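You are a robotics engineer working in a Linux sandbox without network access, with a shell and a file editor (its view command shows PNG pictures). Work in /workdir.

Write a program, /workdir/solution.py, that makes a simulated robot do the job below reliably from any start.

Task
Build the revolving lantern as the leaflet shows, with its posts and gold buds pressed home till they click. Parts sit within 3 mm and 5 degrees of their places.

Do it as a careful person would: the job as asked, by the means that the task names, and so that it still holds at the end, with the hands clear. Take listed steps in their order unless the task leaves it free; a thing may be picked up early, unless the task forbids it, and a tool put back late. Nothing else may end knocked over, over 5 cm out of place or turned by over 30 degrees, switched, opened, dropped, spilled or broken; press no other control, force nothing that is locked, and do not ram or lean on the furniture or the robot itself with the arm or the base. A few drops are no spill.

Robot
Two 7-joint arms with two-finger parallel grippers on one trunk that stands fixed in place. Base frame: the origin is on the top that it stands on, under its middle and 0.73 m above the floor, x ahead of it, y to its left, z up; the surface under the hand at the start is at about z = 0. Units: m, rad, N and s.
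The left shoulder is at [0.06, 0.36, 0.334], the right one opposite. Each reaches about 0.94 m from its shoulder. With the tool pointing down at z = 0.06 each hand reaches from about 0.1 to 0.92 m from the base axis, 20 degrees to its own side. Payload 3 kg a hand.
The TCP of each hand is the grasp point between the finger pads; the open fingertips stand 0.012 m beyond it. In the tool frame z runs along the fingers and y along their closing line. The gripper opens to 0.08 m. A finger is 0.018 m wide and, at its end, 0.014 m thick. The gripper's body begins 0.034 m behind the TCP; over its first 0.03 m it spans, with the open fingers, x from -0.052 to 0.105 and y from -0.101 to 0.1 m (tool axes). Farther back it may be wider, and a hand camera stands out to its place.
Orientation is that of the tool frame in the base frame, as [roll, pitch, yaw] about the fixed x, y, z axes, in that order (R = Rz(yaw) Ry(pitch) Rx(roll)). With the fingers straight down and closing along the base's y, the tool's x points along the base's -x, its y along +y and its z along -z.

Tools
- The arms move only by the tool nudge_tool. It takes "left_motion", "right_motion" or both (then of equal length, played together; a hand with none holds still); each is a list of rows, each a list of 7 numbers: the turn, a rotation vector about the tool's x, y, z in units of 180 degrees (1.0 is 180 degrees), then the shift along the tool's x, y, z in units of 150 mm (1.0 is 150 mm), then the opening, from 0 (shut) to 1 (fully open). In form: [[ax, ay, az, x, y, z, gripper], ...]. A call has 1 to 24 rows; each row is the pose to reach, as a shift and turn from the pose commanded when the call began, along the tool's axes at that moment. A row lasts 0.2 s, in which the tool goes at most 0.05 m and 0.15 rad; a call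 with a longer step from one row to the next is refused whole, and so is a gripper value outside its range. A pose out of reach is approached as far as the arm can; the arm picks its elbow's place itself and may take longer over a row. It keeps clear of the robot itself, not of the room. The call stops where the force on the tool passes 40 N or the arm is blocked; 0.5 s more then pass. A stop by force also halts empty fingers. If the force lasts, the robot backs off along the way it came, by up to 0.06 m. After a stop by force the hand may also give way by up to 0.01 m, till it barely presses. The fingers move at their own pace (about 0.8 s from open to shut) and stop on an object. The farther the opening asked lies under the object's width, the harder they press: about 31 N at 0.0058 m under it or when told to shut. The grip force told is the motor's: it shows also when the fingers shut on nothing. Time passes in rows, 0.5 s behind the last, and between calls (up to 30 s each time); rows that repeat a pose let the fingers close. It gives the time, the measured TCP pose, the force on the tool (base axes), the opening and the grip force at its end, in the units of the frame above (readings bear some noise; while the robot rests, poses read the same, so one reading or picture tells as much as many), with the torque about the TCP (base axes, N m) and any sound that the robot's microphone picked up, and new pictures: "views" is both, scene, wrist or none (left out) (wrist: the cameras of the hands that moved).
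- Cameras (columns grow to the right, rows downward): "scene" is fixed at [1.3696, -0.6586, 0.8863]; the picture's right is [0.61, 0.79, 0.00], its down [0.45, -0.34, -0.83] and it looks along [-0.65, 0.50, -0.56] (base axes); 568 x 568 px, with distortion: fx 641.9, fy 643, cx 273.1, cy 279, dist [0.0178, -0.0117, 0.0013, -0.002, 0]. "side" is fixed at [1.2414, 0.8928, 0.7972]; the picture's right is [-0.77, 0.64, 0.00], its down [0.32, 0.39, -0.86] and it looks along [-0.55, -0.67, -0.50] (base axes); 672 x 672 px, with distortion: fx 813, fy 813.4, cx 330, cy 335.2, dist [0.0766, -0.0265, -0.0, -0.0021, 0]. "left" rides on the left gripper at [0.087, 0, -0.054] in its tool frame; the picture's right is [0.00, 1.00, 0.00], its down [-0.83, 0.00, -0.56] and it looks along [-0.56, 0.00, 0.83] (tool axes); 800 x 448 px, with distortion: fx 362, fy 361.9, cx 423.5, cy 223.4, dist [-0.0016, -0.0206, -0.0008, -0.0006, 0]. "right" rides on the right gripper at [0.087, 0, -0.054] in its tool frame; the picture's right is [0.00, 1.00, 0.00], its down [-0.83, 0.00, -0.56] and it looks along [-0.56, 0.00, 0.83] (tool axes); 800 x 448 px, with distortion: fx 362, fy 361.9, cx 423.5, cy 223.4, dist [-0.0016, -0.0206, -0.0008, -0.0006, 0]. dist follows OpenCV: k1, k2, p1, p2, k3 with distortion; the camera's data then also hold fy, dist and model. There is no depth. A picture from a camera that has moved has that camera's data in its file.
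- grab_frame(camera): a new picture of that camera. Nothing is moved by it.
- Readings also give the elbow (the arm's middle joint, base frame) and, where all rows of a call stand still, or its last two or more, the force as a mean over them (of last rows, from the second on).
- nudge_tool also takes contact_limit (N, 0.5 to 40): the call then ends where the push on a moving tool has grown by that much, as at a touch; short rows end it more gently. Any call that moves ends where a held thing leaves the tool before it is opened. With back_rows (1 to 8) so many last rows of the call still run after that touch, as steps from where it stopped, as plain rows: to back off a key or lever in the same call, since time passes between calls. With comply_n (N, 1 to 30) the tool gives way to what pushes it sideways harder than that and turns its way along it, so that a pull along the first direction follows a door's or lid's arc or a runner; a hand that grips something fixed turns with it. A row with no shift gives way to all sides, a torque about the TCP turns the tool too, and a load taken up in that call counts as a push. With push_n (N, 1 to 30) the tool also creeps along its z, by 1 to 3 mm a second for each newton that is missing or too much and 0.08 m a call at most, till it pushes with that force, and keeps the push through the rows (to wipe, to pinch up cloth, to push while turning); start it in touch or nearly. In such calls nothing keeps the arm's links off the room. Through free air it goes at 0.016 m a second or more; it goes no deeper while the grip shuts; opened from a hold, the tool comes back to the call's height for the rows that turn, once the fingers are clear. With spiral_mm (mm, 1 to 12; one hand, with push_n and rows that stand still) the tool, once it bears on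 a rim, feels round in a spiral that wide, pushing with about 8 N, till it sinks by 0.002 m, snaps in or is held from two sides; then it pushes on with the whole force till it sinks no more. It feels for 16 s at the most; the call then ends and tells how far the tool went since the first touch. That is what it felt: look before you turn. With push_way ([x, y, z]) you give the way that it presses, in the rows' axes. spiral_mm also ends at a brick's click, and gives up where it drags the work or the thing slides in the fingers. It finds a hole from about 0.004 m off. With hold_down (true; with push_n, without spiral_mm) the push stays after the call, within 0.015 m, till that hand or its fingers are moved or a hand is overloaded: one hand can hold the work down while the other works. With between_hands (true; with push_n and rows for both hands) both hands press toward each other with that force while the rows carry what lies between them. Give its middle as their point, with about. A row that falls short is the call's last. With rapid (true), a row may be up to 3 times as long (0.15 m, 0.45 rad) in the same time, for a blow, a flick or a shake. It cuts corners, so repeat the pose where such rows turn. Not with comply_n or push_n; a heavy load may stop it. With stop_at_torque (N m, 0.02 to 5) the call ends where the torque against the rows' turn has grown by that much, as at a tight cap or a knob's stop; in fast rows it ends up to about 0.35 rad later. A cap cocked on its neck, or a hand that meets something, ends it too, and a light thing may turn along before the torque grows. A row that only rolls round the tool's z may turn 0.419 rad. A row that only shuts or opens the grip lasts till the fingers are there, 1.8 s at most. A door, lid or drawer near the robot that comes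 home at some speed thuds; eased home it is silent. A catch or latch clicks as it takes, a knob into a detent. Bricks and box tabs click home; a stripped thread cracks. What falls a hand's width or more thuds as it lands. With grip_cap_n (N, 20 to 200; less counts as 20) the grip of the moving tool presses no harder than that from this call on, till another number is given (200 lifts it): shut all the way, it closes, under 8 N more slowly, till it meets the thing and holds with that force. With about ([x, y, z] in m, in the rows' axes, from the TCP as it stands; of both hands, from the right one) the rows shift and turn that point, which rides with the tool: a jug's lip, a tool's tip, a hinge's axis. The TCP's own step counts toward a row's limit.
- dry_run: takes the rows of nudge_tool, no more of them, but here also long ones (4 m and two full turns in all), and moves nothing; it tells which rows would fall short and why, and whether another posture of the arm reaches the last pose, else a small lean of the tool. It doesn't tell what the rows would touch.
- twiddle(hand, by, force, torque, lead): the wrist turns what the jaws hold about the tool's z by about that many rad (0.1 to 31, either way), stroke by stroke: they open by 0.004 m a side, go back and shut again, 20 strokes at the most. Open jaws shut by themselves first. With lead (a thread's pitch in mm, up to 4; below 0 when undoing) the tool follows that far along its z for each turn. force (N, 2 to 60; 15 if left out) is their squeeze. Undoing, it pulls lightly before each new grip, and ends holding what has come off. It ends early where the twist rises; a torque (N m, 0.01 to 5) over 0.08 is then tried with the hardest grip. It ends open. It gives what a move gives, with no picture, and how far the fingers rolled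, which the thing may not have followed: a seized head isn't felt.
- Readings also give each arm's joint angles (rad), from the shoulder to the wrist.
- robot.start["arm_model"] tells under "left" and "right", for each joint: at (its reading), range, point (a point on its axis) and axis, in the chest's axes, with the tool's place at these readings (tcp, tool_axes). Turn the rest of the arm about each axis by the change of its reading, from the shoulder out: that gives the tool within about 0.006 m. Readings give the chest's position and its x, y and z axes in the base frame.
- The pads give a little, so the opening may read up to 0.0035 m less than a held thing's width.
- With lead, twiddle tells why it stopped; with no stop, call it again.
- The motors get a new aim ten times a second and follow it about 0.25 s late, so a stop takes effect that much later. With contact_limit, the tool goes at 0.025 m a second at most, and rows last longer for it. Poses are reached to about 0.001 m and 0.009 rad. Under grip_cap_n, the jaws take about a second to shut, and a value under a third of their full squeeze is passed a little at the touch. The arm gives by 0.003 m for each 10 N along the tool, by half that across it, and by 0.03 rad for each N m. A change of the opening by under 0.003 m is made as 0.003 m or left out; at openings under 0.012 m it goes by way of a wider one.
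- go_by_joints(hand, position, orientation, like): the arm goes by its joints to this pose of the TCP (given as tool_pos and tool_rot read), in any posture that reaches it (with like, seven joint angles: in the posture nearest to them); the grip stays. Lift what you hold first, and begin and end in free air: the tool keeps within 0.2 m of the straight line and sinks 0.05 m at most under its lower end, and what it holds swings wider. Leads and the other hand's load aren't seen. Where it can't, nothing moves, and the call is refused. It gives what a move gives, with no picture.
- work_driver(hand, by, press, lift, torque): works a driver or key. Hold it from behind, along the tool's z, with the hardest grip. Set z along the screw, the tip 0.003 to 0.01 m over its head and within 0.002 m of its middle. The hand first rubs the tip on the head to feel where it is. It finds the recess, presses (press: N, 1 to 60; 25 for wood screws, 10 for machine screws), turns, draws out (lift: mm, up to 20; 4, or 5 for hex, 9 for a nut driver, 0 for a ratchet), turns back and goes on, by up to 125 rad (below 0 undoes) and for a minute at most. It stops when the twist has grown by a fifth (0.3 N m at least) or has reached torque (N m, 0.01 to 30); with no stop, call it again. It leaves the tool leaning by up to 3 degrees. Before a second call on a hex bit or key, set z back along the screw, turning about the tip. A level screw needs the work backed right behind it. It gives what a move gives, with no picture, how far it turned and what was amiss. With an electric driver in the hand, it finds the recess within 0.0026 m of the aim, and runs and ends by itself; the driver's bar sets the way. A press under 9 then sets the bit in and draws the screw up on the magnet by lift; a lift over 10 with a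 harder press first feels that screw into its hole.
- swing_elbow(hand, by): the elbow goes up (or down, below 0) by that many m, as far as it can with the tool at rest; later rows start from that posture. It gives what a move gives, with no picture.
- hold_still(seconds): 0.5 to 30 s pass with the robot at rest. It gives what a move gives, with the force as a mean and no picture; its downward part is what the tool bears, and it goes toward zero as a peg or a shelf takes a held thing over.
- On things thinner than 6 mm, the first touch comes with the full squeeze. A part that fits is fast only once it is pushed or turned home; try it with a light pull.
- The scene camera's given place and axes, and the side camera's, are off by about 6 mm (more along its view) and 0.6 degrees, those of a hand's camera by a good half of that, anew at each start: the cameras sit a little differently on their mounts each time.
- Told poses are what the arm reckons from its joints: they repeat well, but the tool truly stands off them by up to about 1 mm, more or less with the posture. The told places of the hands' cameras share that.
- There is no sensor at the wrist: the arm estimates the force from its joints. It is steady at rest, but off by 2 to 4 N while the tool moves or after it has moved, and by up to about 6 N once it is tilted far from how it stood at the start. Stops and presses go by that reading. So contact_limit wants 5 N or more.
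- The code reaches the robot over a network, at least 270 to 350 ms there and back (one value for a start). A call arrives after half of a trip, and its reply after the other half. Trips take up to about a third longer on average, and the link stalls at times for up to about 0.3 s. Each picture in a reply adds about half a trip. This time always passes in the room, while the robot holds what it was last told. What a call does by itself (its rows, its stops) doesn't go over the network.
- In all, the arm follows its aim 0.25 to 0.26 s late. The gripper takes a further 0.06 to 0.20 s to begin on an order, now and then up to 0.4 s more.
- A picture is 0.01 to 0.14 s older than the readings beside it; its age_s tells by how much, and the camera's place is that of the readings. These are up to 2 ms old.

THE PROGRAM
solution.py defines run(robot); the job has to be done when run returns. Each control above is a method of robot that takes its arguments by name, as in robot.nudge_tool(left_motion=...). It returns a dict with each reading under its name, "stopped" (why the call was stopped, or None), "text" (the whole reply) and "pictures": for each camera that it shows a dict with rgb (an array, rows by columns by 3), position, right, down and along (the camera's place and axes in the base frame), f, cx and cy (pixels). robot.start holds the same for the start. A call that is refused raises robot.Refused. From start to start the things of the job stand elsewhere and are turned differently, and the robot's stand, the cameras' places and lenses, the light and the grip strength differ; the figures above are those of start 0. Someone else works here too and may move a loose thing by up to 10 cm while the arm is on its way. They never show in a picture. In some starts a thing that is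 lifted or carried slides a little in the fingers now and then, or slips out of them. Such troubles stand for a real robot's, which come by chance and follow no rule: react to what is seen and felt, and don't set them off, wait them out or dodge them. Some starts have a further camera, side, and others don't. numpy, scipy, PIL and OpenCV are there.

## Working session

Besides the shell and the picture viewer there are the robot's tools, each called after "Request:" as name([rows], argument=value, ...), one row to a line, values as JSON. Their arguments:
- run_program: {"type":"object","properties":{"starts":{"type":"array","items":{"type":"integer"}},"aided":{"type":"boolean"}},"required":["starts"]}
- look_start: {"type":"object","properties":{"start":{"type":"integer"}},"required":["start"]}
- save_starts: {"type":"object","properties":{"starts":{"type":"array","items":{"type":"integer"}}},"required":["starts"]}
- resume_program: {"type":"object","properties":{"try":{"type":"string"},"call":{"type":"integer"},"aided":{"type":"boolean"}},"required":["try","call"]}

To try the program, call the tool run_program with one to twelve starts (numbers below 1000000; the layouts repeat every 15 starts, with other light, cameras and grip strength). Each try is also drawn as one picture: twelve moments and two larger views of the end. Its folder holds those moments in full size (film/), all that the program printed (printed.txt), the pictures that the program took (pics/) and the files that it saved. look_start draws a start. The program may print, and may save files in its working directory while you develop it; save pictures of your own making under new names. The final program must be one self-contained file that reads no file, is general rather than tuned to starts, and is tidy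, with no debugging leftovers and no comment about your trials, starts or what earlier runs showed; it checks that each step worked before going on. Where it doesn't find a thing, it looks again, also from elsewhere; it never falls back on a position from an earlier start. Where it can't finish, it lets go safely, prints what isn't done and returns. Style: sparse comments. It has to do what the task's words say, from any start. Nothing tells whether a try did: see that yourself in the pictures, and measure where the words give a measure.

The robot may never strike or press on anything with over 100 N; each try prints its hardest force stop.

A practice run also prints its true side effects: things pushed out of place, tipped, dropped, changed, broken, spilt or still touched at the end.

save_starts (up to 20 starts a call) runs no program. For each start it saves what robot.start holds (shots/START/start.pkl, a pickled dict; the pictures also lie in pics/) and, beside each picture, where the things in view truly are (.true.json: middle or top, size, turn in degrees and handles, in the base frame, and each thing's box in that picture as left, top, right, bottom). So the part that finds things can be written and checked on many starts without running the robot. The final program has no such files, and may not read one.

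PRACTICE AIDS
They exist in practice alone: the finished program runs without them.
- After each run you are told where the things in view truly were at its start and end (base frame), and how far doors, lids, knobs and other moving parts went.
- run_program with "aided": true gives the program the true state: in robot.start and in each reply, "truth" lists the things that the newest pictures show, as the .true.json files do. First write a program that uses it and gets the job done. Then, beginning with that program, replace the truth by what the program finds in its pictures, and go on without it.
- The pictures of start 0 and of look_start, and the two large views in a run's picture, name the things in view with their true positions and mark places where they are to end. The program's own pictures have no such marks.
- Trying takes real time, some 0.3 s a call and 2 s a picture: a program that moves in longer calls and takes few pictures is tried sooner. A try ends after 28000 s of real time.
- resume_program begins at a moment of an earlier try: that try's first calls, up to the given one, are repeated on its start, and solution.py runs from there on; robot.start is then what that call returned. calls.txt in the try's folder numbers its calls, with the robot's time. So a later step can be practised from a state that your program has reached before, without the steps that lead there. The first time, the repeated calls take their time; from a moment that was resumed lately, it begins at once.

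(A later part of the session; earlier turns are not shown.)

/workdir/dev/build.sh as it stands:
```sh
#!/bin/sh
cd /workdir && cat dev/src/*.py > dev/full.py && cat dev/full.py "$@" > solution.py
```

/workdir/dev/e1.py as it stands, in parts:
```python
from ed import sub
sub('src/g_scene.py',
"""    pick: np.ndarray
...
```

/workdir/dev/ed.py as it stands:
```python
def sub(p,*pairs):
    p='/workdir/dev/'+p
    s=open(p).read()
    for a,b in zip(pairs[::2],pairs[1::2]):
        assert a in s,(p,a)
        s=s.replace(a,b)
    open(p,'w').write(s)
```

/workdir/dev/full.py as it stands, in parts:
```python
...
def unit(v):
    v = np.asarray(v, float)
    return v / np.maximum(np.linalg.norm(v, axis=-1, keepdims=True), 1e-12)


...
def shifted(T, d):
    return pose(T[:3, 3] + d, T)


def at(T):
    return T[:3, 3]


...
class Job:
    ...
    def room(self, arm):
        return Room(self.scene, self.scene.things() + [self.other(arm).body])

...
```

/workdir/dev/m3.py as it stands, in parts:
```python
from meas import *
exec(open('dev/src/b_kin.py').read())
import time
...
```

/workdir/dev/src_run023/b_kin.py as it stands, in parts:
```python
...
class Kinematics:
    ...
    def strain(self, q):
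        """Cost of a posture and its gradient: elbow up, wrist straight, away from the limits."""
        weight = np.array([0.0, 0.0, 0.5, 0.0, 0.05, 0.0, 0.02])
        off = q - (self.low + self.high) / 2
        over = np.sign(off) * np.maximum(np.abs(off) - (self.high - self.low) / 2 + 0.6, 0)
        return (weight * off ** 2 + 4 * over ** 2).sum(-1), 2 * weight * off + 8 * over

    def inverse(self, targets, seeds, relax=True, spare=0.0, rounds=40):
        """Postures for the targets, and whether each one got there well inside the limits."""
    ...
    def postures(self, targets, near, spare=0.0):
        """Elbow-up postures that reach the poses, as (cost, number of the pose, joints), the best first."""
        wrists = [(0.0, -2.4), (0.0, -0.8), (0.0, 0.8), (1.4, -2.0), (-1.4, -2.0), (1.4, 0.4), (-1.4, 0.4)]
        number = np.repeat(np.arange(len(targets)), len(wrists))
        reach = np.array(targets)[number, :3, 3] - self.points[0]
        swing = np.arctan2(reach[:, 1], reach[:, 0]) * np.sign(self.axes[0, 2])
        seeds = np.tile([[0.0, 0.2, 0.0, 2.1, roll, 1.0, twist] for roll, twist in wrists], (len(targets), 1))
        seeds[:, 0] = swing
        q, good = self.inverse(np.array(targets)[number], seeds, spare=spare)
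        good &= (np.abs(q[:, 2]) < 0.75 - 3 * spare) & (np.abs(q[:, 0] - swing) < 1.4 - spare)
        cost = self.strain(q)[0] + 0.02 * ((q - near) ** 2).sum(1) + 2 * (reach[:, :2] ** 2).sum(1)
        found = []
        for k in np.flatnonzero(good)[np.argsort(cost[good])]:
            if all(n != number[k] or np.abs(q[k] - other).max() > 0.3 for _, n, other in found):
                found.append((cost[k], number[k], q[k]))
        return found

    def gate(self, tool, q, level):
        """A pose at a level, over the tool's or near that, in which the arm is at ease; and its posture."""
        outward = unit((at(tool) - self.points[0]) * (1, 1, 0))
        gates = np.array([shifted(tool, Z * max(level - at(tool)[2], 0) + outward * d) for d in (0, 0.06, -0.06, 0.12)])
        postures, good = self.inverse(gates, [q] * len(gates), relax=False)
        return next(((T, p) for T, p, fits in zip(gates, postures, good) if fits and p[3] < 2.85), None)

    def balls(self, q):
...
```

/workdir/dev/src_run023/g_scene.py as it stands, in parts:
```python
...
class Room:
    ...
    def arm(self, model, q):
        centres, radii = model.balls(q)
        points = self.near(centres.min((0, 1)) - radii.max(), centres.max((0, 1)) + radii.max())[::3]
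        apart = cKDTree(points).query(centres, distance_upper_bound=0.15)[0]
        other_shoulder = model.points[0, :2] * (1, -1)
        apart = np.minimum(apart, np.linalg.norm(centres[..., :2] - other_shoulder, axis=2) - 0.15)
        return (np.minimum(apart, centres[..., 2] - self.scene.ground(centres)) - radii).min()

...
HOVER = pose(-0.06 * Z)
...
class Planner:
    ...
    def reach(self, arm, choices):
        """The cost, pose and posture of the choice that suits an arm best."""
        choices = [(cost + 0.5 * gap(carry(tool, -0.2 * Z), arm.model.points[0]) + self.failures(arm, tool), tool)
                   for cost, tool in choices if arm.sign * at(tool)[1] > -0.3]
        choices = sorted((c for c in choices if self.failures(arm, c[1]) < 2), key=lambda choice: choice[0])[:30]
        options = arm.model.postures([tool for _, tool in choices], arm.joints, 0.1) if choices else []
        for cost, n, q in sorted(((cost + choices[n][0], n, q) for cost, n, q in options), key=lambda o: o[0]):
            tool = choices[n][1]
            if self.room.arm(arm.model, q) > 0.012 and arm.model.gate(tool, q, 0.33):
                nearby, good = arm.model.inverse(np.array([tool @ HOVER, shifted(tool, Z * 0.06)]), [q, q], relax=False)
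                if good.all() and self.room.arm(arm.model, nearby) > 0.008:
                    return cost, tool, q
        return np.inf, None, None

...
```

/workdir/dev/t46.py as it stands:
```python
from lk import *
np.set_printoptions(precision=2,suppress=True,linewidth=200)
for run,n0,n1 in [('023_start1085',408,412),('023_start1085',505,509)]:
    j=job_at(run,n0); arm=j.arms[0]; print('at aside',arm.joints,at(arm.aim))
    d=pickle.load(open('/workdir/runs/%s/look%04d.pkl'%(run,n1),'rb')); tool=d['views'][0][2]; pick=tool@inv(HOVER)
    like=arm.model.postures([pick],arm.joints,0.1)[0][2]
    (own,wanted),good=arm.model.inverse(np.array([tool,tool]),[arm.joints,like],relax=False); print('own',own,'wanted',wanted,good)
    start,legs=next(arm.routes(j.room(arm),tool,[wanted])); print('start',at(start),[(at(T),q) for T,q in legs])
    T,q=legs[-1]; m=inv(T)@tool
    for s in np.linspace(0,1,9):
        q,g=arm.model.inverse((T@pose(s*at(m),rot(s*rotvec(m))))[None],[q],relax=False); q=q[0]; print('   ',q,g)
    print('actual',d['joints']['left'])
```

View /tmp/o.png

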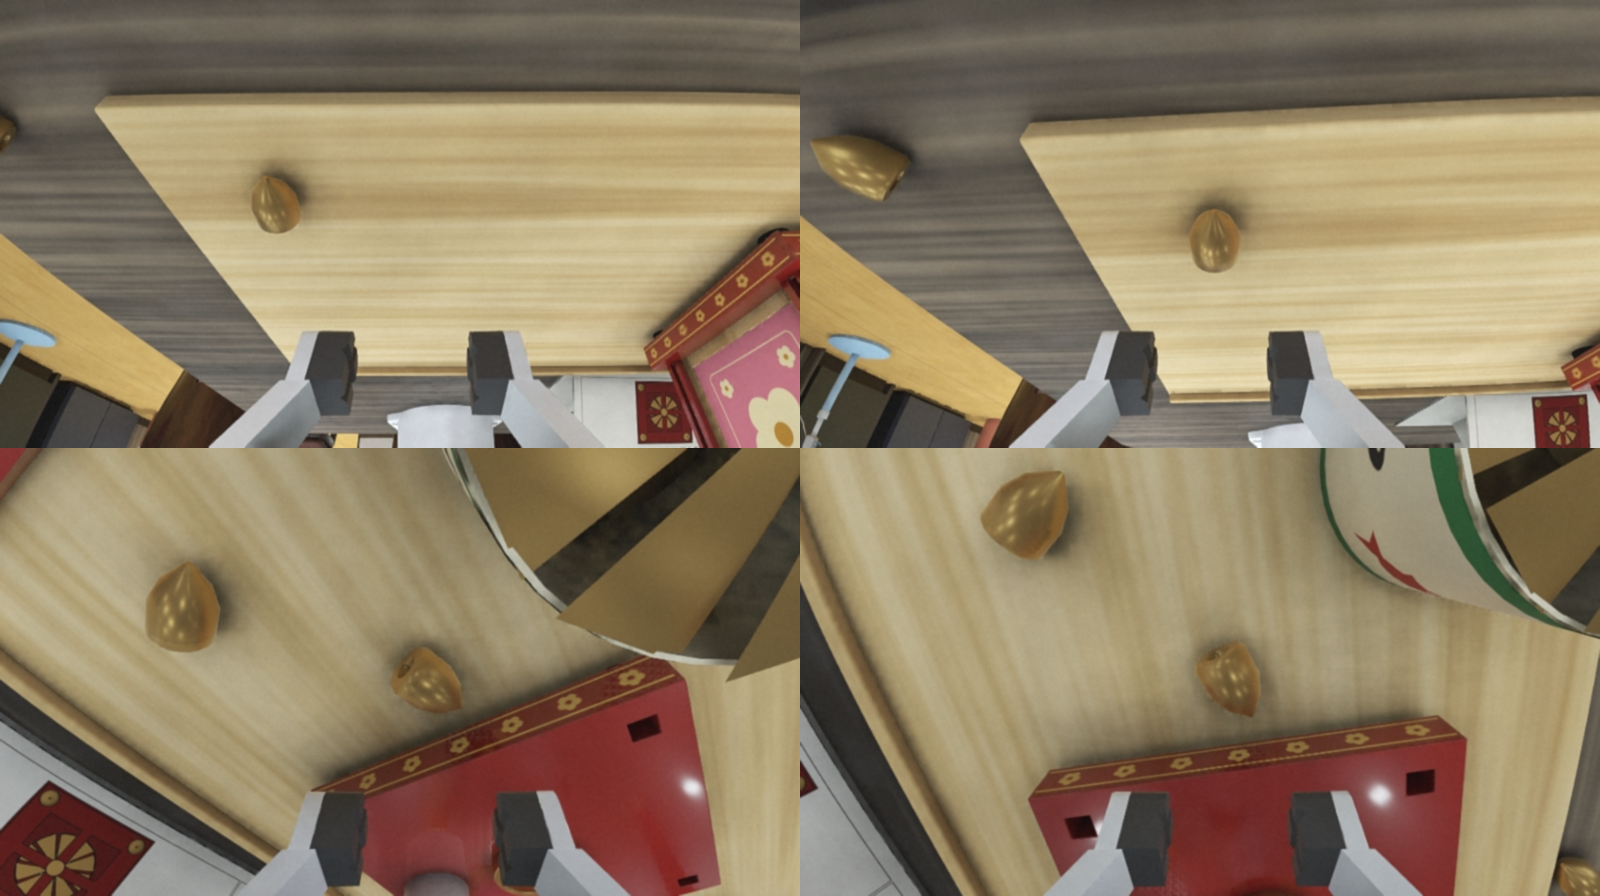

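```bash
cd /workdir/dev; cat > e2.py <<'EOF'
from ed import sub
sub('src/b_kin.py',
'''        """A pose at a level, over the tool's or near that, in which the arm is at ease; and its posture."""
        outward = unit((at(tool) - self.points[0]) * (1, 1, 0))
        gates = np.array([shifted(tool, Z * max(level - at(tool)[2], 0) + outward * d) for d in (0, 0.06, -0.06, 0.12)])
        postures, good = self.inverse(gates, [q] * len(gates), relax=False)
        return next(((T, p) for T, p, fits in zip(gates, postures, good) if fits and p[3] < 2.85), None)
''','''        """A pose at a level, about over the tool's, to which the arm slides without folding up; and its posture."""
        outward = unit((at(tool) - self.points[0]) * (1, 1, 0))
        for d in (0, 0.06, -0.06, 0.12, 0.18):
            way = Z * max(level - at(tool)[2], 0) + outward * d
            line = np.array([shifted(tool, s * way) for s in (0.2, 0.4, 0.7, 1)])
            postures, good = self.inverse(line, [q] * len(line), relax=False)
            if good[-1] and postures[-1, 3] < 2.85 and postures[:, 3].max() < max(q[3], 2.96):
                return line[-1], postures[-1]
''',
"""        cost = self.strain(q)[0] + 0.02 * ((q - near) ** 2).sum(1) + 2 * (reach[:, :2] ** 2).sum(1)
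""","""        cost = self.strain(q)[0] + 0.02 * ((q - near) ** 2).sum(1) + 2 * (reach[:, :2] ** 2).sum(1)
        cost += 6 * np.maximum(q[:, 3] - 2.55, 0)
""")
sub('src/g_scene.py',
"""            if self.room.arm(arm.model, q) > 0.012 and arm.model.gate(tool, q, 0.33):
                nearby, good = arm.model.inverse(np.array([tool @ HOVER, shifted(tool, Z * 0.06)]), [q, q], relax=False)
                if good.all() and self.room.arm(arm.model, nearby) > 0.008:
                    return cost, tool, q
""","""            if self.room.arm(arm.model, q) > 0.012:
                over = np.array([tool @ HOVER, shifted(tool, Z * 0.06)])
                postures, good = arm.model.inverse(over, [q, q], relax=False)
                if (good.all() and self.room.arm(arm.model, postures) > 0.008
                        and all(arm.model.gate(T, p, 0.33) for T, p in zip(over, postures))):
                    return cost, tool, q
""")
EOF
PYTHONPATH=. python3 e2.py; ./build.sh dev/dbg.py; python3 t46.py; export OMP_NUM_THREADS=1 OPENBLAS_NUM_THREADS=1; (timeout 570 python3 t17.py 0 1 2 3 4 5 6 > /tmp/a.txt 2>&1 &) ; timeout 570 python3 t17.py 7 8 9 10 11 12 13 14 > /tmp/b.txt 2>&1; sleep 5; grep -v " ins " /tmp/a.txt /tmp/b.txt | cut -d: -f2-
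```

```text
at aside [ 0.9  -0.51 -0.26  2.98 -0.6   0.52 -1.98] [0.33 0.15 0.21]
own [ 0.31  0.02 -0.08  2.87 -1.75  0.05 -1.18] wanted [ 0.47  0.02 -0.23  2.87 -1.75  0.05 -1.17] [ True  True]
== layout 0
  shift bud l 11.1 pick([473  82] y-90 l0) place(y-89 l0 z26) [416. 195.  23.]
  shift bud l 9.9 pick([424 111] y-164 l0) place(y-45 l0 z27) [601. 145.  23.]
  shift bud l 13.0 pick([651 221] y0 l0) place(y-30 l0 z27) [391. 100.  23.]
  shift bud l 7.3 pick([508 153] y165 l0) place(y90 l90 z203) [476.  21. 190.]
  t 80.9
== layout 1
  shift bud l 10.7 pick([597 108] y0 l0) place(y14 l0 z26) [591. 380.  23.]
  shift bud l 21.1 pick([329 274] y0 l15) place(y-18 l15 z32) [601. 466.  23.]
  t 50.5
== layout 2
  shift bud l 9.7 pick([459  78] y-85 l0) place(y-45 l0 z27) [601. 204.  23.]
  shift bud l 14.9 pick([538  89] y0 l15) place(y-74 l15 z28) [605. 315.  23.]
  shift bud l 11.8 pick([345 -34] y-180 l15) place(y178 l15 z29) [470. 100.  23.]
  shift bud l 11.0 pick([ 631 -112] y-103 l0) place(y-90 l0 z27) [550. 370.  23.]
  shift bud l 6.7 pick([470 115] y-90 l15) place(y90 l75 z205) [475.  21. 190.]
  t 97.3
== layout 3
  shift lamp r 12.4 pick([ 404 -426] y88 l0) place(y45 l15 z24) [ 510. -405.   18.]
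  shift lamp r 7.0 pick([ 468 -447] y45 l0) place(y-30 l90 z99) [475. 116.  39.]
  shift bud l 11.3 pick([600 104] y-30 l0) place(y-154 l0 z27) [601. 425.  23.]
  shift bud l 10.0 pick([550 223] y-154 l0) place(y-90 l0 z27) [550. 391.  23.]
  shift bud l 7.8 pick([593 266] y-139 l0) place(y-90 l90 z203) [475. 122. 189.]
  t 76.1
== layout 4
  shift lamp r 10.4 pick([ 505 -573] y-102 l10) place(y135 l10 z16) [ 509. -585.   22.]
  shift lamp r 6.0 pick([ 467 -542] y-45 l10) place(y90 l90 z99) [415. -45.  39.]
  shift bud l 13.5 pick([477  73] y-110 l15) place(y-38 l15 z28) [577. 314.  23.]
  shift bud l 15.0 pick([650 -87] y0 l0) place(y2 l0 z26) [562. 264.  25.]
  shift bud l 6.7 pick([421 143] y-147 l15) place(y90 l75 z204) [475.  20. 189.]
  shift bud l 6.9 pick([552 274] y-45 l8) place(y90 l90 z203) [475.  20. 189.]
  t 80.8
== layout 5
  shift bud l 11.2 pick([357  97] y177 l0) place(y45 l0 z27) [580. 345.  23.]
  shift bud l 13.2 pick([661 195] y170 l15) place(y44 l15 z28) [561. 405.  23.]
  shift bud l 9.2 pick([669 321] y-44 l0) place(y-90 l90 z203) [475. 121. 190.]
  t 57.4
== layout 6
  shift bud l 12.6 pick([519 236] y150 l15) place(y-113 l15 z30) [581. 375.  23.]
  shift bud l 13.0 pick([344 198] y-180 l15) place(y-48 l15 z28) [580. 476.  23.]
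  shift bud l 12.3 pick([598 295] y20 l15) place(y-155 l15 z18) [641. 595.  11.]
  t 74.6
== layout 7
  shift bud l 11.3 pick([599  50] y-10 l0) place(y-134 l0 z26) [601. 224.  23.]
  shift bud l 7.3 pick([689 215] y28 l0) place(y90 l90 z203) [475.  21. 190.]
  shift bud l 8.2 pick([601 148] y179 l0) place(y-90 l90 z203) [475.  21. 190.]
  t 47.0
== layout 8
  shift bud l 9.7 pick([497 118] y150 l0) place(y45 l0 z27) [541. 165.  23.]
  shift bud l 9.8 pick([444 128] y176 l0) place(y-90 l0 z27) [430. 139.  23.]
  shift bud l 12.2 pick([345 138] y-180 l0) place(y-19 l0 z27) [601. 325.  23.]
  shift bud l 12.7 pick([659  10] y-180 l0) place(y-101 l0 z26) [457. 194.  28.]
  shift bud l 7.0 pick([592 315] y45 l0) place(y90 l90 z203) [475.  20. 190.]
  t 81.8
== layout 9
  shift bud l 11.0 pick([590 106] y10 l0) place(y4 l0 z27) [581. 396.  23.]
  shift bud r 12.6 pick([660 -70] y-10 l15) place(y-88 l15 z18) [ 511. -390.   11.]
  t 52.6
== layout 10
  shift bud l 11.2 pick([506 191] y160 l0) place(y2 l0 z27) [575. 295.  23.]
  shift bud l 11.6 pick([672 133] y-170 l0) place(y-148 l0 z25) [600. 365.  27.]
  shift bud l 7.2 pick([590 376] y-45 l18) place(y90 l90 z203) [475. 122. 189.]
  shift bud l 7.9 pick([465 312] y-61 l0) place(y-90 l90 z203) [475. 122. 189.]
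  t 80.0
== layout 11
  shift bud l 13.9 pick([657 383] y-180 l0) place(y-27 l0 z27) [600. 406.  23.]
  shift bud l 10.6 pick([605  15] y-40 l0) place(y-45 l0 z29) [561. 244.  23.]
  shift bud l 8.4 pick([609 396] y-45 l0) place(y-90 l90 z203) [475. 121. 189.]
  t 62.2
== layout 12
  shift bud l 12.5 pick([611   1] y-120 l0) place(y-157 l0 z30) [520. 306.  23.]
  shift bud l 10.6 pick([681 158] y79 l0) place(y45 l0 z27) [601. 346.  23.]
  t 71.3
== layout 13
  shift bud l 17.5 pick([293 306] y-10 l30) place(y52 l30 z31) [410. 450.  23.]
  shift bud l 12.5 pick([613 -42] y-90 l0) place(y-88 l0 z30) [410. -70.  23.]
  shift bud l 10.9 pick([617 208] y-180 l0) place(y-158 l0 z29) [561. 244.  23.]
  t 109.0
== layout 14
  shift bud l 7.2 pick([659  30] y-180 l0) place(y-150 l0 z27) [551. 155.  12.]
  shift bud l 14.7 pick([650 180] y177 l0) place(y-90 l0 z29) [611. 180.  23.]
  shift bud l 8.0 pick([611 193] y-90 l0) place(y90 l90 z203) [475.  21. 189.]
  t 49.0Traceback (most recent call last):
  File "/workdir/dev/t46.py", line 8, in <module>
    start,legs=next(arm.routes(j.room(arm),tool,[wanted])); print('start',at(start),[(at(T),q) for T,q in legs])
               ~~~~^^^^^^^^^^^^^^^^^^^^^^^^^^^^^^^^^^^^^^^
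StopIteration
```

```bash
cd /workdir; dev/build.sh dev/dbg.py; rm -rf dev/src_run024; cp -r dev/src dev/src_run024; rm -f runs/01[5-9]*/look*.pkl
```

```text
(no output)
```

Request:
run_program(starts=[1089,1090,1091,1093,1094,1095,1096,1097,1098,1099,1100,1101], aided=true)

```text
start 1089: the program ran to its end; ended at 1046 s after 489 calls; force stops 0; side effects: none; picture: runs/024_start1089/film.png
truly, at the start (base frame, m): pivot lamp middle [0.602, -0.182, 0.068], turned 73.0 degrees; fish drum middle [0.439, 0.277, 0.065], turned 84.0 degrees; yellow screen middle [0.41, -0.267, 0.086], turned -180.0 degrees; yellow screen middle [0.41, -0.157, 0.086], turned -180.0 degrees; pink screen middle [0.41, -0.212, 0.086], turned -180.0 degrees; pink screen middle [0.41, -0.102, 0.086], turned -180.0 degrees; lantern top frame middle [0.42, 0.435, 0.029], turned 90.0 degrees; lantern post middle [0.55, -0.27, 0.102], turned 90.0 degrees; lantern post middle [0.55, -0.215, 0.102], turned 90.0 degrees; lantern post middle [0.55, -0.16, 0.102], turned 90.0 degrees; lantern post middle [0.55, -0.105, 0.102], turned 90.0 degrees; gold bud middle [0.651, -0.068, 0.011], turned 104.0 degrees; gold bud middle [0.59, 0.103, 0.023], turned 140.0 degrees; gold bud middle [0.63, 0.467, 0.023], turned 1.0 degrees; gold bud middle [0.62, 0.316, 0.023], turned -109.0 degrees; lantern base middle [0.475, 0.105, 0.03], turned 90.0 degrees
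truly, at the end (base frame, m): pivot lamp middle [0.475, 0.105, 0.096], turned 112.0 degrees; fish drum middle [0.475, 0.106, 0.123], turned 69.0 degrees; yellow screen middle [0.543, 0.105, 0.11], turned -90.0 degrees; yellow screen middle [0.407, 0.104, 0.11], turned -90.0 degrees; pink screen middle [0.475, 0.173, 0.11], turned -180.0 degrees; pink screen middle [0.475, 0.037, 0.11], turned -180.0 degrees; lantern top frame middle [0.475, 0.105, 0.199], turned 90.0 degrees; lantern post middle [0.407, 0.173, 0.114], turned 90.0 degrees; lantern post middle [0.407, 0.037, 0.114], turned 90.0 degrees; lantern post middle [0.543, 0.037, 0.114], turned 90.0 degrees; lantern post middle [0.543, 0.173, 0.114], turned 90.0 degrees; gold bud middle [0.543, 0.037, 0.206], turned -77.0 degrees; gold bud middle [0.407, 0.173, 0.206], turned 106.0 degrees; gold bud middle [0.543, 0.173, 0.206], turned 59.0 degrees; gold bud middle [0.407, 0.037, 0.206], turned -105.0 degrees; lime middle [0.42, -0.58, 0.111], turned 100.0 degrees
Trying again: the bud is not where it was.
The lantern is built.

start 1090: the program ran to its end; ended at 1074 s after 495 calls; force stops 0; side effects: none; picture: runs/024_start1090/film.png
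truly, at the start (base frame, m): pivot lamp middle [0.588, -0.109, 0.068], turned 178.0 degrees; fish drum middle [0.4, 0.225, 0.065], turned 90.0 degrees; yellow screen middle [0.41, -0.317, 0.086], turned -180.0 degrees; yellow screen middle [0.41, -0.207, 0.086], turned -180.0 degrees; pink screen middle [0.41, -0.262, 0.086], turned -180.0 degrees; pink screen middle [0.41, -0.152, 0.086], turned -180.0 degrees; lantern top frame middle [0.462, 0.469, 0.029], turned 126.0 degrees; lantern post middle [0.55, -0.32, 0.102], turned 90.0 degrees; lantern post middle [0.55, -0.265, 0.102], turned 90.0 degrees; lantern post middle [0.55, -0.21, 0.102], turned 90.0 degrees; lantern post middle [0.55, -0.155, 0.102], turned 90.0 degrees; gold bud middle [0.466, 0.31, 0.023], turned -150.0 degrees; gold bud middle [0.5, 0.194, 0.023], turned -113.0 degrees; gold bud middle [0.673, 0.135, 0.01], turned -134.0 degrees; gold bud middle [0.504, 0.262, 0.023], turned -1.0 degrees; lantern base middle [0.475, 0.055, 0.03], turned 90.0 degrees
truly, at the end (base frame, m): pivot lamp middle [0.476, 0.055, 0.096], turned -159.0 degrees; fish drum middle [0.476, 0.055, 0.123], turned 44.0 degrees; yellow screen middle [0.543, 0.053, 0.11], turned 89.0 degrees; yellow screen middle [0.408, 0.055, 0.11], turned -90.0 degrees; pink screen middle [0.476, 0.123, 0.11], turned 179.0 degrees; pink screen middle [0.475, -0.013, 0.11], turned 179.0 degrees; lantern top frame middle [0.476, 0.054, 0.199], turned 179.0 degrees; lantern post middle [0.408, 0.123, 0.114], turned 180.0 degrees; lantern post middle [0.543, -0.014, 0.114], turned 89.0 degrees; lantern post middle [0.544, 0.122, 0.114], turned 90.0 degrees; lantern post middle [0.407, -0.013, 0.114], turned 90.0 degrees; gold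 bud middle [0.407, -0.013, 0.206], turned 15.0 degrees; gold bud middle [0.544, 0.122, 0.206], turned 58.0 degrees; gold bud middle [0.543, -0.014, 0.206], turned -54.0 degrees; gold bud middle [0.408, 0.123, 0.206], turned 106.0 degrees; lime middle [0.42, -0.63, 0.111], turned 100.0 degrees
The lantern is built.

start 1091: the program ran to its end; ended at 1036 s after 476 calls; force stops 0; side effects: none; picture: runs/024_start1091/film.png
truly, at the start (base frame, m): pivot lamp middle [0.355, -0.006, 0.068], turned -6.0 degrees; fish drum middle [0.383, 0.23, 0.065], turned -179.0 degrees; yellow screen middle [0.41, -0.317, 0.086], turned -180.0 degrees; yellow screen middle [0.41, -0.207, 0.086], turned -180.0 degrees; pink screen middle [0.41, -0.262, 0.086], turned -180.0 degrees; pink screen middle [0.41, -0.152, 0.086], turned -180.0 degrees; lantern top frame middle [0.42, 0.385, 0.029], turned 90.0 degrees; lantern post middle [0.55, -0.32, 0.102], turned 90.0 degrees; lantern post middle [0.55, -0.265, 0.102], turned 90.0 degrees; lantern post middle [0.55, -0.21, 0.102], turned 90.0 degrees; lantern post middle [0.55, -0.155, 0.102], turned 90.0 degrees; gold bud middle [0.651, 0.386, 0.011], turned -109.0 degrees; gold bud middle [0.62, 0.304, 0.023], turned 179.0 degrees; gold bud middle [0.605, 0.017, 0.023], turned 47.0 degrees; gold bud middle [0.475, 0.264, 0.023], turned -180.0 degrees; lantern base middle [0.475, 0.055, 0.03], turned 90.0 degrees
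truly, at the end (base frame, m): pivot lamp middle [0.475, 0.055, 0.096], turned -29.0 degrees; fish drum middle [0.475, 0.055, 0.123], turned 136.0 degrees; yellow screen middle [0.543, 0.055, 0.11], turned 90.0 degrees; yellow screen middle [0.408, 0.055, 0.11], turned -90.0 degrees; pink screen middle [0.475, 0.123, 0.11], turned -180.0 degrees; pink screen middle [0.475, -0.013, 0.11], turned 180.0 degrees; lantern top frame middle [0.475, 0.054, 0.199], turned 90.0 degrees; lantern post middle [0.407, 0.123, 0.114], turned 180.0 degrees; lantern post middle [0.407, -0.013, 0.114], turned 90.0 degrees; lantern post middle [0.543, -0.013, 0.114], turned 90.0 degrees; lantern post middle [0.543, 0.123, 0.114], turned 91.0 degrees; gold bud middle [0.407, -0.013, 0.206], turned -165.0 degrees; gold bud middle [0.543, -0.013, 0.206], turned -121.0 degrees; gold bud middle [0.543, 0.123, 0.206], turned 106.0 degrees; gold bud middle [0.407, 0.123, 0.206], turned 107.0 degrees; lime middle [0.42, -0.63, 0.111], turned 100.0 degrees
The lantern is built.

start 1093: the program ran to its end; ended at 1188 s after 531 calls; force stops 0; side effects: none; picture: runs/024_start1093/film.png
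truly, at the start (base frame, m): pivot lamp middle [0.6, -0.12, 0.068], turned -48.0 degrees; fish drum middle [0.434, 0.216, 0.065], turned 88.0 degrees; yellow screen middle [0.41, -0.317, 0.086], turned -180.0 degrees; yellow screen middle [0.41, -0.207, 0.086], turned -180.0 degrees; pink screen middle [0.41, -0.262, 0.086], turned -180.0 degrees; pink screen middle [0.41, -0.152, 0.086], turned -180.0 degrees; lantern top frame middle [0.601, 0.397, 0.029], turned -176.0 degrees; lantern post middle [0.55, -0.32, 0.102], turned 90.0 degrees; lantern post middle [0.55, -0.265, 0.102], turned 90.0 degrees; lantern post middle [0.55, -0.21, 0.102], turned 90.0 degrees; lantern post middle [0.55, -0.155, 0.102], turned 90.0 degrees; gold bud middle [0.447, 0.353, 0.023], turned -39.0 degrees; gold bud middle [0.614, -0.049, 0.023], turned -2.0 degrees; gold bud middle [0.622, 0.21, 0.023], turned 21.0 degrees; gold bud middle [0.295, 0.304, 0.011], turned -82.0 degrees; lantern base middle [0.475, 0.055, 0.03], turned 90.0 degrees
truly, at the end (base frame, m): pivot lamp middle [0.476, 0.056, 0.096], turned -23.0 degrees; fish drum middle [0.476, 0.056, 0.123], turned 58.0 degrees; yellow screen middle [0.544, 0.055, 0.11], turned 90.0 degrees; yellow screen middle [0.408, 0.056, 0.11], turned -90.0 degrees; pink screen middle [0.477, 0.123, 0.11], turned 180.0 degrees; pink screen middle [0.476, -0.013, 0.11], turned -180.0 degrees; lantern top frame middle [0.476, 0.055, 0.199], turned -90.0 degrees; lantern post middle [0.408, 0.124, 0.114], turned 180.0 degrees; lantern post middle [0.407, -0.012, 0.114], turned 89.0 degrees; lantern post middle [0.543, -0.013, 0.114], turned 90.0 degrees; lantern post middle [0.544, 0.123, 0.114], turned 90.0 degrees; gold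 bud middle [0.544, 0.123, 0.206], turned 60.0 degrees; gold bud middle [0.407, -0.012, 0.206], turned 1.0 degrees; gold bud middle [0.543, -0.013, 0.206], turned -89.0 degrees; gold bud middle [0.408, 0.124, 0.206], turned 105.0 degrees; lime middle [0.42, -0.63, 0.111], turned 100.0 degrees
Trying again: the left arm has no clear way.
Trying again: the left arm has no clear way.
The lantern is built.

start 1094: the program ran to its end; ended at 1177 s after 542 calls; force stops 0; side effects: none; picture: runs/024_start1094/film.png
truly, at the start (base frame, m): pivot lamp middle [0.611, -0.361, 0.068], turned 33.0 degrees; fish drum middle [0.433, 0.109, 0.065], turned -9.0 degrees; yellow screen middle [0.41, -0.417, 0.086], turned -180.0 degrees; yellow screen middle [0.41, -0.307, 0.086], turned -180.0 degrees; pink screen middle [0.41, -0.362, 0.086], turned -180.0 degrees; pink screen middle [0.41, -0.252, 0.086], turned -180.0 degrees; lantern top frame middle [0.465, 0.311, 0.029], turned -95.0 degrees; lantern post middle [0.55, -0.42, 0.102], turned 90.0 degrees; lantern post middle [0.55, -0.365, 0.102], turned 90.0 degrees; lantern post middle [0.55, -0.31, 0.102], turned 90.0 degrees; lantern post middle [0.55, -0.255, 0.102], turned 90.0 degrees; gold bud middle [0.651, 0.18, 0.011], turned -92.0 degrees; gold bud middle [0.659, 0.03, 0.015], turned -13.0 degrees; gold bud middle [0.59, 0.278, 0.023], turned -155.0 degrees; gold bud middle [0.625, 0.108, 0.023], turned 129.0 degrees; lantern base middle [0.475, -0.045, 0.03], turned 90.0 degrees
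truly, at the end (base frame, m): pivot lamp middle [0.475, -0.045, 0.096], turned 27.0 degrees; fish drum middle [0.474, -0.045, 0.123], turned -39.0 degrees; yellow screen middle [0.543, -0.044, 0.11], turned -90.0 degrees; yellow screen middle [0.407, -0.045, 0.11], turned 90.0 degrees; pink screen middle [0.475, 0.024, 0.11], turned -180.0 degrees; pink screen middle [0.475, -0.112, 0.11], turned -180.0 degrees; lantern top frame middle [0.475, -0.045, 0.199], turned -90.0 degrees; lantern post middle [0.543, -0.112, 0.114], turned -180.0 degrees; lantern post middle [0.543, 0.024, 0.114], turned 91.0 degrees; lantern post middle [0.407, 0.023, 0.114], turned 90.0 degrees; lantern post middle [0.407, -0.113, 0.114], turned -90.0 degrees; gold bud middle [0.407, -0.113, 0.206], turned 106.0 degrees; gold bud middle [0.407, 0.023, 0.206], turned 31.0 degrees; gold bud middle [0.543, 0.024, 0.206], turned 75.0 degrees; gold bud middle [0.543, -0.112, 0.206], turned 72.0 degrees; lime middle [0.42, -0.73, 0.111], turned 100.0 degrees
Trying again: the post has slipped.
Trying again: the drum has slipped out.
The lantern is built.

start 1095: the program ran to its end; ended at 1084 s after 510 calls; force stops 0; side effects: none; picture: runs/024_start1095/film.png
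truly, at the start (base frame, m): pivot lamp middle [0.437, -0.207, 0.068], turned 63.0 degrees; fish drum middle [0.659, 0.014, 0.061], turned 60.0 degrees; yellow screen middle [0.41, -0.417, 0.086], turned -180.0 degrees; yellow screen middle [0.41, -0.307, 0.086], turned -180.0 degrees; pink screen middle [0.41, -0.362, 0.086], turned -180.0 degrees; pink screen middle [0.41, -0.252, 0.086], turned -180.0 degrees; lantern top frame middle [0.517, 0.361, 0.029], turned -104.0 degrees; lantern post middle [0.55, -0.42, 0.102], turned 90.0 degrees; lantern post middle [0.55, -0.365, 0.102], turned 90.0 degrees; lantern post middle [0.55, -0.31, 0.102], turned 90.0 degrees; lantern post middle [0.55, -0.255, 0.102], turned 90.0 degrees; gold bud middle [0.472, 0.082, 0.023], turned -91.0 degrees; gold bud middle [0.51, 0.152, 0.023], turned -105.0 degrees; gold bud middle [0.425, 0.111, 0.023], turned 107.0 degrees; gold bud middle [0.651, 0.223, 0.011], turned -154.0 degrees; lantern base middle [0.475, -0.045, 0.03], turned 90.0 degrees
truly, at the end (base frame, m): pivot lamp middle [0.475, -0.045, 0.096], turned 70.0 degrees; fish drum middle [0.475, -0.045, 0.123], turned -45.0 degrees; yellow screen middle [0.543, -0.045, 0.11], turned -90.0 degrees; yellow screen middle [0.407, -0.045, 0.11], turned -90.0 degrees; pink screen middle [0.474, 0.022, 0.11], turned -180.0 degrees; pink screen middle [0.475, -0.113, 0.11], turned -180.0 degrees; lantern top frame middle [0.475, -0.046, 0.199], turned -90.0 degrees; lantern post middle [0.543, 0.023, 0.114], turned 90.0 degrees; lantern post middle [0.407, 0.023, 0.114], turned 90.0 degrees; lantern post middle [0.407, -0.113, 0.114], turned 90.0 degrees; lantern post middle [0.543, -0.113, 0.114], turned 90.0 degrees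; gold bud middle [0.543, 0.023, 0.206], turned 92.0 degrees; gold bud middle [0.407, 0.023, 0.206], turned 107.0 degrees; gold bud middle [0.543, -0.113, 0.206], turned -91.0 degrees; gold bud middle [0.407, -0.113, 0.206], turned -16.0 degrees; lime middle [0.42, -0.73, 0.111], turned 100.0 degrees
The lantern is built.

start 1096: the program ran to its end; ended at 1128 s after 515 calls; force stops 0; side effects: none; picture: runs/024_start1096/film.png
truly, at the start (base frame, m): pivot lamp middle [0.613, -0.076, 0.068], turned -132.0 degrees; fish drum middle [0.454, 0.211, 0.065], turned -170.0 degrees; yellow screen middle [0.41, -0.317, 0.086], turned -180.0 degrees; yellow screen middle [0.41, -0.207, 0.086], turned -180.0 degrees; pink screen middle [0.41, -0.262, 0.086], turned -180.0 degrees; pink screen middle [0.41, -0.152, 0.086], turned -180.0 degrees; lantern top frame middle [0.42, 0.385, 0.029], turned 90.0 degrees; lantern post middle [0.55, -0.32, 0.102], turned 90.0 degrees; lantern post middle [0.55, -0.265, 0.102], turned 90.0 degrees; lantern post middle [0.55, -0.21, 0.102], turned 90.0 degrees; lantern post middle [0.55, -0.155, 0.102], turned 90.0 degrees; gold bud middle [0.529, 0.452, 0.023], turned -40.0 degrees; gold bud middle [0.593, 0.109, 0.023], turned 167.0 degrees; gold bud middle [0.334, 0.272, 0.023], turned 153.0 degrees; gold bud middle [0.574, 0.301, 0.023], turned 29.0 degrees; lantern base middle [0.475, 0.055, 0.03], turned 90.0 degrees
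truly, at the end (base frame, m): pivot lamp middle [0.476, 0.054, 0.096], turned -159.0 degrees; fish drum middle [0.476, 0.054, 0.123], turned 174.0 degrees; yellow screen middle [0.544, 0.054, 0.11], turned 89.0 degrees; yellow screen middle [0.408, 0.055, 0.11], turned -91.0 degrees; pink screen middle [0.476, 0.123, 0.11], turned 179.0 degrees; pink screen middle [0.475, -0.014, 0.11], turned 179.0 degrees; lantern top frame middle [0.476, 0.055, 0.199], turned 89.0 degrees; lantern post middle [0.408, 0.123, 0.114], turned 180.0 degrees; lantern post middle [0.543, -0.014, 0.114], turned 89.0 degrees; lantern post middle [0.544, 0.122, 0.114], turned 90.0 degrees; lantern post middle [0.407, -0.013, 0.114], turned 89.0 degrees; gold bud middle [0.543, -0.014, 0.206], turned -121.0 degrees; gold bud middle [0.407, -0.013, 0.206], turned -37.0 degrees; gold bud middle [0.408, 0.123, 0.206], turned 108.0 degrees; gold bud middle [0.544, 0.122, 0.206], turned 59.0 degrees; lime middle [0.42, -0.63, 0.111], turned 100.0 degrees
Trying again: the bud is not where it was.
The lantern is built.

start 1097: the program ran to its end; ended at 1144 s after 521 calls; force stops 0; side effects: none; picture: runs/024_start1097/film.png
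truly, at the start (base frame, m): pivot lamp middle [0.374, -0.166, 0.068], turned 173.0 degrees; fish drum middle [0.631, 0.085, 0.065], turned 14.0 degrees; yellow screen middle [0.41, -0.417, 0.086], turned -180.0 degrees; yellow screen middle [0.41, -0.307, 0.086], turned -180.0 degrees; pink screen middle [0.41, -0.362, 0.086], turned -180.0 degrees; pink screen middle [0.41, -0.252, 0.086], turned -180.0 degrees; lantern top frame middle [0.43, 0.249, 0.029], turned -172.0 degrees; lantern post middle [0.55, -0.42, 0.102], turned 90.0 degrees; lantern post middle [0.55, -0.365, 0.102], turned 90.0 degrees; lantern post middle [0.55, -0.31, 0.102], turned 90.0 degrees; lantern post middle [0.55, -0.255, 0.102], turned 90.0 degrees; gold bud middle [0.631, -0.113, 0.023], turned 162.0 degrees; gold bud middle [0.349, -0.034, 0.023], turned -179.0 degrees; gold bud middle [0.55, 0.088, 0.023], turned -16.0 degrees; gold bud middle [0.459, 0.08, 0.023], turned 5.0 degrees; lantern base middle [0.475, -0.045, 0.03], turned 90.0 degrees
truly, at the end (base frame, m): pivot lamp middle [0.475, -0.046, 0.096], turned 168.0 degrees; fish drum middle [0.476, -0.046, 0.123], turned 29.0 degrees; yellow screen middle [0.543, -0.045, 0.11], turned -90.0 degrees; yellow screen middle [0.407, -0.045, 0.11], turned 90.0 degrees; pink screen middle [0.475, 0.023, 0.11], turned -180.0 degrees; pink screen middle [0.475, -0.113, 0.11], turned -180.0 degrees; lantern top frame middle [0.476, -0.045, 0.199], turned 90.0 degrees; lantern post middle [0.407, -0.113, 0.114], turned -179.0 degrees; lantern post middle [0.543, -0.113, 0.114], turned 90.0 degrees; lantern post middle [0.543, 0.023, 0.114], turned 91.0 degrees; lantern post middle [0.407, 0.023, 0.114], turned 90.0 degrees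; gold bud middle [0.407, -0.113, 0.206], turned 106.0 degrees; gold bud middle [0.543, -0.113, 0.206], turned 75.0 degrees; gold bud middle [0.407, 0.023, 0.206], turned 74.0 degrees; gold bud middle [0.543, 0.023, 0.206], turned 92.0 degrees; lime middle [0.42, -0.73, 0.111], turned 100.0 degrees
The lantern is built.

start 1098: the program ran to its end; ended at 1306 s after 610 calls; force stops 0; side effects: none; picture: runs/024_start1098/film.png
truly, at the start (base frame, m): pivot lamp middle [0.402, -0.47, 0.018], turned -2.0 degrees; fish drum middle [0.416, 0.218, 0.065], turned 85.0 degrees; yellow screen middle [0.41, -0.317, 0.086], turned -180.0 degrees; yellow screen middle [0.41, -0.207, 0.086], turned -180.0 degrees; pink screen middle [0.41, -0.262, 0.086], turned -180.0 degrees; pink screen middle [0.41, -0.152, 0.086], turned -180.0 degrees; lantern top frame middle [0.42, 0.385, 0.029], turned 90.0 degrees; lantern post middle [0.55, -0.32, 0.102], turned 90.0 degrees; lantern post middle [0.55, -0.265, 0.102], turned 90.0 degrees; lantern post middle [0.55, -0.21, 0.102], turned 90.0 degrees; lantern post middle [0.55, -0.155, 0.102], turned 90.0 degrees; gold bud middle [0.597, 0.105, 0.023], turned 169.0 degrees; gold bud middle [0.603, 0.339, 0.023], turned -110.0 degrees; gold bud middle [0.592, 0.264, 0.023], turned -50.0 degrees; gold bud middle [0.549, 0.223, 0.023], turned -64.0 degrees; lantern base middle [0.475, 0.055, 0.03], turned 90.0 degrees
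truly, at the end (base frame, m): pivot lamp middle [0.477, 0.056, 0.096], turned -114.0 degrees; fish drum middle [0.477, 0.056, 0.123], turned 69.0 degrees; yellow screen middle [0.545, 0.054, 0.11], turned 89.0 degrees; yellow screen middle [0.409, 0.058, 0.11], turned -91.0 degrees; pink screen middle [0.479, 0.124, 0.11], turned 179.0 degrees; pink screen middle [0.476, -0.012, 0.11], turned 179.0 degrees; lantern top frame middle [0.477, 0.056, 0.199], turned 89.0 degrees; lantern post middle [0.407, -0.011, 0.114], turned 179.0 degrees; lantern post middle [0.543, -0.014, 0.114], turned 89.0 degrees; lantern post middle [0.546, 0.122, 0.114], turned 179.0 degrees; lantern post middle [0.41, 0.125, 0.114], turned 89.0 degrees; gold bud middle [0.41, 0.125, 0.206], turned 105.0 degrees; gold bud middle [0.543, -0.014, 0.206], turned -121.0 degrees; gold bud middle [0.407, -0.011, 0.206], turned -54.0 degrees; gold bud middle [0.546, 0.122, 0.206], turned 58.0 degrees; lime middle [0.42, -0.63, 0.111], turned 100.0 degrees
Trying again: the post has slipped out.
Trying again: the top frame has slipped out.
Trying again: the bud is not where it was.
The lantern is built.

start 1099: the program ran to its end; ended at 1336 s after 606 calls; force stops 0; side effects: none; picture: runs/024_start1099/film.png
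truly, at the start (base frame, m): pivot lamp middle [0.505, -0.575, 0.012], turned 179.0 degrees; fish drum middle [0.583, 0.112, 0.065], turned -71.0 degrees; yellow screen middle [0.41, -0.417, 0.086], turned -180.0 degrees; yellow screen middle [0.41, -0.307, 0.086], turned -180.0 degrees; pink screen middle [0.41, -0.362, 0.086], turned -180.0 degrees; pink screen middle [0.41, -0.252, 0.086], turned -180.0 degrees; lantern top frame middle [0.42, 0.285, 0.029], turned 90.0 degrees; lantern post middle [0.55, -0.42, 0.102], turned 90.0 degrees; lantern post middle [0.55, -0.365, 0.102], turned 90.0 degrees; lantern post middle [0.55, -0.31, 0.102], turned 90.0 degrees; lantern post middle [0.55, -0.255, 0.102], turned 90.0 degrees; gold bud middle [0.649, -0.083, 0.011], turned 41.0 degrees; gold bud middle [0.478, 0.067, 0.023], turned -161.0 degrees; gold bud middle [0.586, 0.224, 0.023], turned -4.0 degrees; gold bud middle [0.42, 0.143, 0.023], turned -55.0 degrees; lantern base middle [0.475, -0.045, 0.03], turned 90.0 degrees
truly, at the end (base frame, m): pivot lamp middle [0.476, -0.046, 0.096], turned 71.0 degrees; fish drum middle [0.476, -0.046, 0.123], turned -72.0 degrees; yellow screen middle [0.544, -0.046, 0.11], turned -90.0 degrees; yellow screen middle [0.407, -0.044, 0.11], turned 89.0 degrees; pink screen middle [0.477, 0.023, 0.11], turned 179.0 degrees; pink screen middle [0.475, -0.113, 0.11], turned 179.0 degrees; lantern top frame middle [0.476, -0.045, 0.199], turned -1.0 degrees; lantern post middle [0.544, 0.022, 0.114], turned 90.0 degrees; lantern post middle [0.408, 0.023, 0.114], turned 89.0 degrees; lantern post middle [0.407, -0.113, 0.114], turned 89.0 degrees; lantern post middle [0.543, -0.114, 0.114], turned 90.0 degrees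; gold bud middle [0.407, -0.113, 0.206], turned 17.0 degrees; gold bud middle [0.408, 0.023, 0.206], turned 106.0 degrees; gold bud middle [0.544, 0.022, 0.206], turned 59.0 degrees; gold bud middle [0.543, -0.114, 0.206], turned 108.0 degrees; lime middle [0.42, -0.73, 0.111], turned 100.0 degrees
Trying again: the bud has slipped.
Trying again: the bud has slipped out.
Trying again: there is no room round the bud.
The lantern is built.

start 1100: the program ran to its end; ended at 553 s after 203 calls; force stops 0; side effects: none; picture: runs/024_start1100/film.png
truly, at the start (base frame, m): pivot lamp middle [0.552, -0.108, 0.068], turned -10.0 degrees; fish drum middle [0.564, 0.216, 0.065], turned 165.0 degrees; yellow screen middle [0.41, -0.317, 0.086], turned -180.0 degrees; yellow screen middle [0.41, -0.207, 0.086], turned -180.0 degrees; pink screen middle [0.41, -0.262, 0.086], turned -180.0 degrees; pink screen middle [0.41, -0.152, 0.086], turned -180.0 degrees; lantern top frame middle [0.42, 0.385, 0.029], turned 90.0 degrees; lantern post middle [0.55, -0.32, 0.102], turned 90.0 degrees; lantern post middle [0.55, -0.265, 0.102], turned 90.0 degrees; lantern post middle [0.55, -0.21, 0.102], turned 90.0 degrees; lantern post middle [0.55, -0.155, 0.102], turned 90.0 degrees; gold bud middle [0.671, 0.32, 0.011], turned 40.0 degrees; gold bud middle [0.654, 0.196, 0.011], turned -7.0 degrees; gold bud middle [0.356, 0.097, 0.023], turned -94.0 degrees; gold bud middle [0.588, 0.465, 0.023], turned -66.0 degrees; lantern base middle [0.475, 0.055, 0.03], turned 90.0 degrees
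truly, at the end (base frame, m): pivot lamp middle [0.552, -0.108, 0.068], turned -10.0 degrees; fish drum middle [0.564, 0.216, 0.065], turned 165.0 degrees; yellow screen middle [0.41, -0.317, 0.086], turned -180.0 degrees; yellow screen middle [0.41, -0.207, 0.086], turned -180.0 degrees; pink screen middle [0.41, -0.262, 0.086], turned -180.0 degrees; pink screen middle [0.41, -0.152, 0.086], turned -180.0 degrees; lantern top frame middle [0.42, 0.385, 0.029], turned 90.0 degrees; lantern post middle [0.551, -0.319, 0.102], turned 89.0 degrees; lantern post middle [0.551, -0.266, 0.102], turned 89.0 degrees; lantern post middle [0.55, -0.211, 0.102], turned 90.0 degrees; lantern post middle [0.55, -0.155, 0.102], turned 90.0 degrees; gold bud middle [0.671, 0.32, 0.011], turned 40.0 degrees; gold bud middle [0.591, 0.354, 0.023], turned 132.0 degrees; gold bud middle [0.35, 0.215, 0.023], turned -90.0 degrees; gold bud middle [0.588, 0.465, 0.023], turned -66.0 degrees; lantern base middle [0.475, 0.055, 0.03], turned 90.0 degrees
Trying again: the left arm fell short.
Trying again: the left arm fell short.
Trying again: the left arm fell short.
Trying again: the left arm fell short.
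Trying again: the left arm fell short.
Trying again: the left arm fell short.
Trying again: the left arm fell short.
Trying again: the left arm fell short.
Trying again: the left arm fell short.
Trying again: the left arm fell short.
Trying again: the left arm fell short.
Trying again: the left arm fell short.
Trying again: the left arm fell short.
Trying again: the left arm fell short.
Stopped: the post could not be placed. Not placed: 4 x post, 1 x lamp, 1 x drum, 2 x yellow screen, 2 x pink screen, 1 x top frame, 4 x bud
Could not withdraw: the left arm fell short.

start 1101: the program ran to its end; ended at 1093 s after 497 calls; force stops 0; side effects: none; picture: runs/024_start1101/film.png
truly, at the start (base frame, m): pivot lamp middle [0.569, 0.247, 0.068], turned -76.0 degrees; fish drum middle [0.418, 0.312, 0.065], turned -88.0 degrees; yellow screen middle [0.41, -0.267, 0.086], turned -180.0 degrees; yellow screen middle [0.41, -0.157, 0.086], turned -180.0 degrees; pink screen middle [0.41, -0.212, 0.086], turned -180.0 degrees; pink screen middle [0.41, -0.102, 0.086], turned -180.0 degrees; lantern top frame middle [0.425, 0.466, 0.029], turned -98.0 degrees; lantern post middle [0.55, -0.27, 0.102], turned 90.0 degrees; lantern post middle [0.55, -0.215, 0.102], turned 90.0 degrees; lantern post middle [0.55, -0.16, 0.102], turned 90.0 degrees; lantern post middle [0.55, -0.105, 0.102], turned 90.0 degrees; gold bud middle [0.335, 0.198, 0.024], turned 0.0 degrees; gold bud middle [0.594, 0.291, 0.023], turned -139.0 degrees; gold bud middle [0.515, 0.305, 0.023], turned 159.0 degrees; gold bud middle [0.518, 0.238, 0.023], turned 129.0 degrees; lantern base middle [0.475, 0.105, 0.03], turned 90.0 degrees
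truly, at the end (base frame, m): pivot lamp middle [0.475, 0.104, 0.096], turned -68.0 degrees; fish drum middle [0.475, 0.104, 0.123], turned -102.0 degrees; yellow screen middle [0.543, 0.106, 0.11], turned -89.0 degrees; yellow screen middle [0.407, 0.105, 0.11], turned -89.0 degrees; pink screen middle [0.475, 0.173, 0.11], turned -180.0 degrees; pink screen middle [0.475, 0.037, 0.11], turned -179.0 degrees; lantern top frame middle [0.475, 0.105, 0.199], turned -90.0 degrees; lantern post middle [0.406, 0.172, 0.114], turned -179.0 degrees; lantern post middle [0.407, 0.036, 0.114], turned 90.0 degrees; lantern post middle [0.543, 0.037, 0.114], turned 90.0 degrees; lantern post middle [0.542, 0.173, 0.114], turned 90.0 degrees; gold bud middle [0.407, 0.036, 0.206], turned -74.0 degrees; gold bud middle [0.543, 0.037, 0.206], turned 16.0 degrees; gold bud middle [0.406, 0.172, 0.206], turned 75.0 degrees; gold bud middle [0.542, 0.173, 0.206], turned 91.0 degrees; lime middle [0.42, -0.58, 0.111], turned 100.0 degrees
Trying again: there is no room round the bud.
The lantern is built.
```

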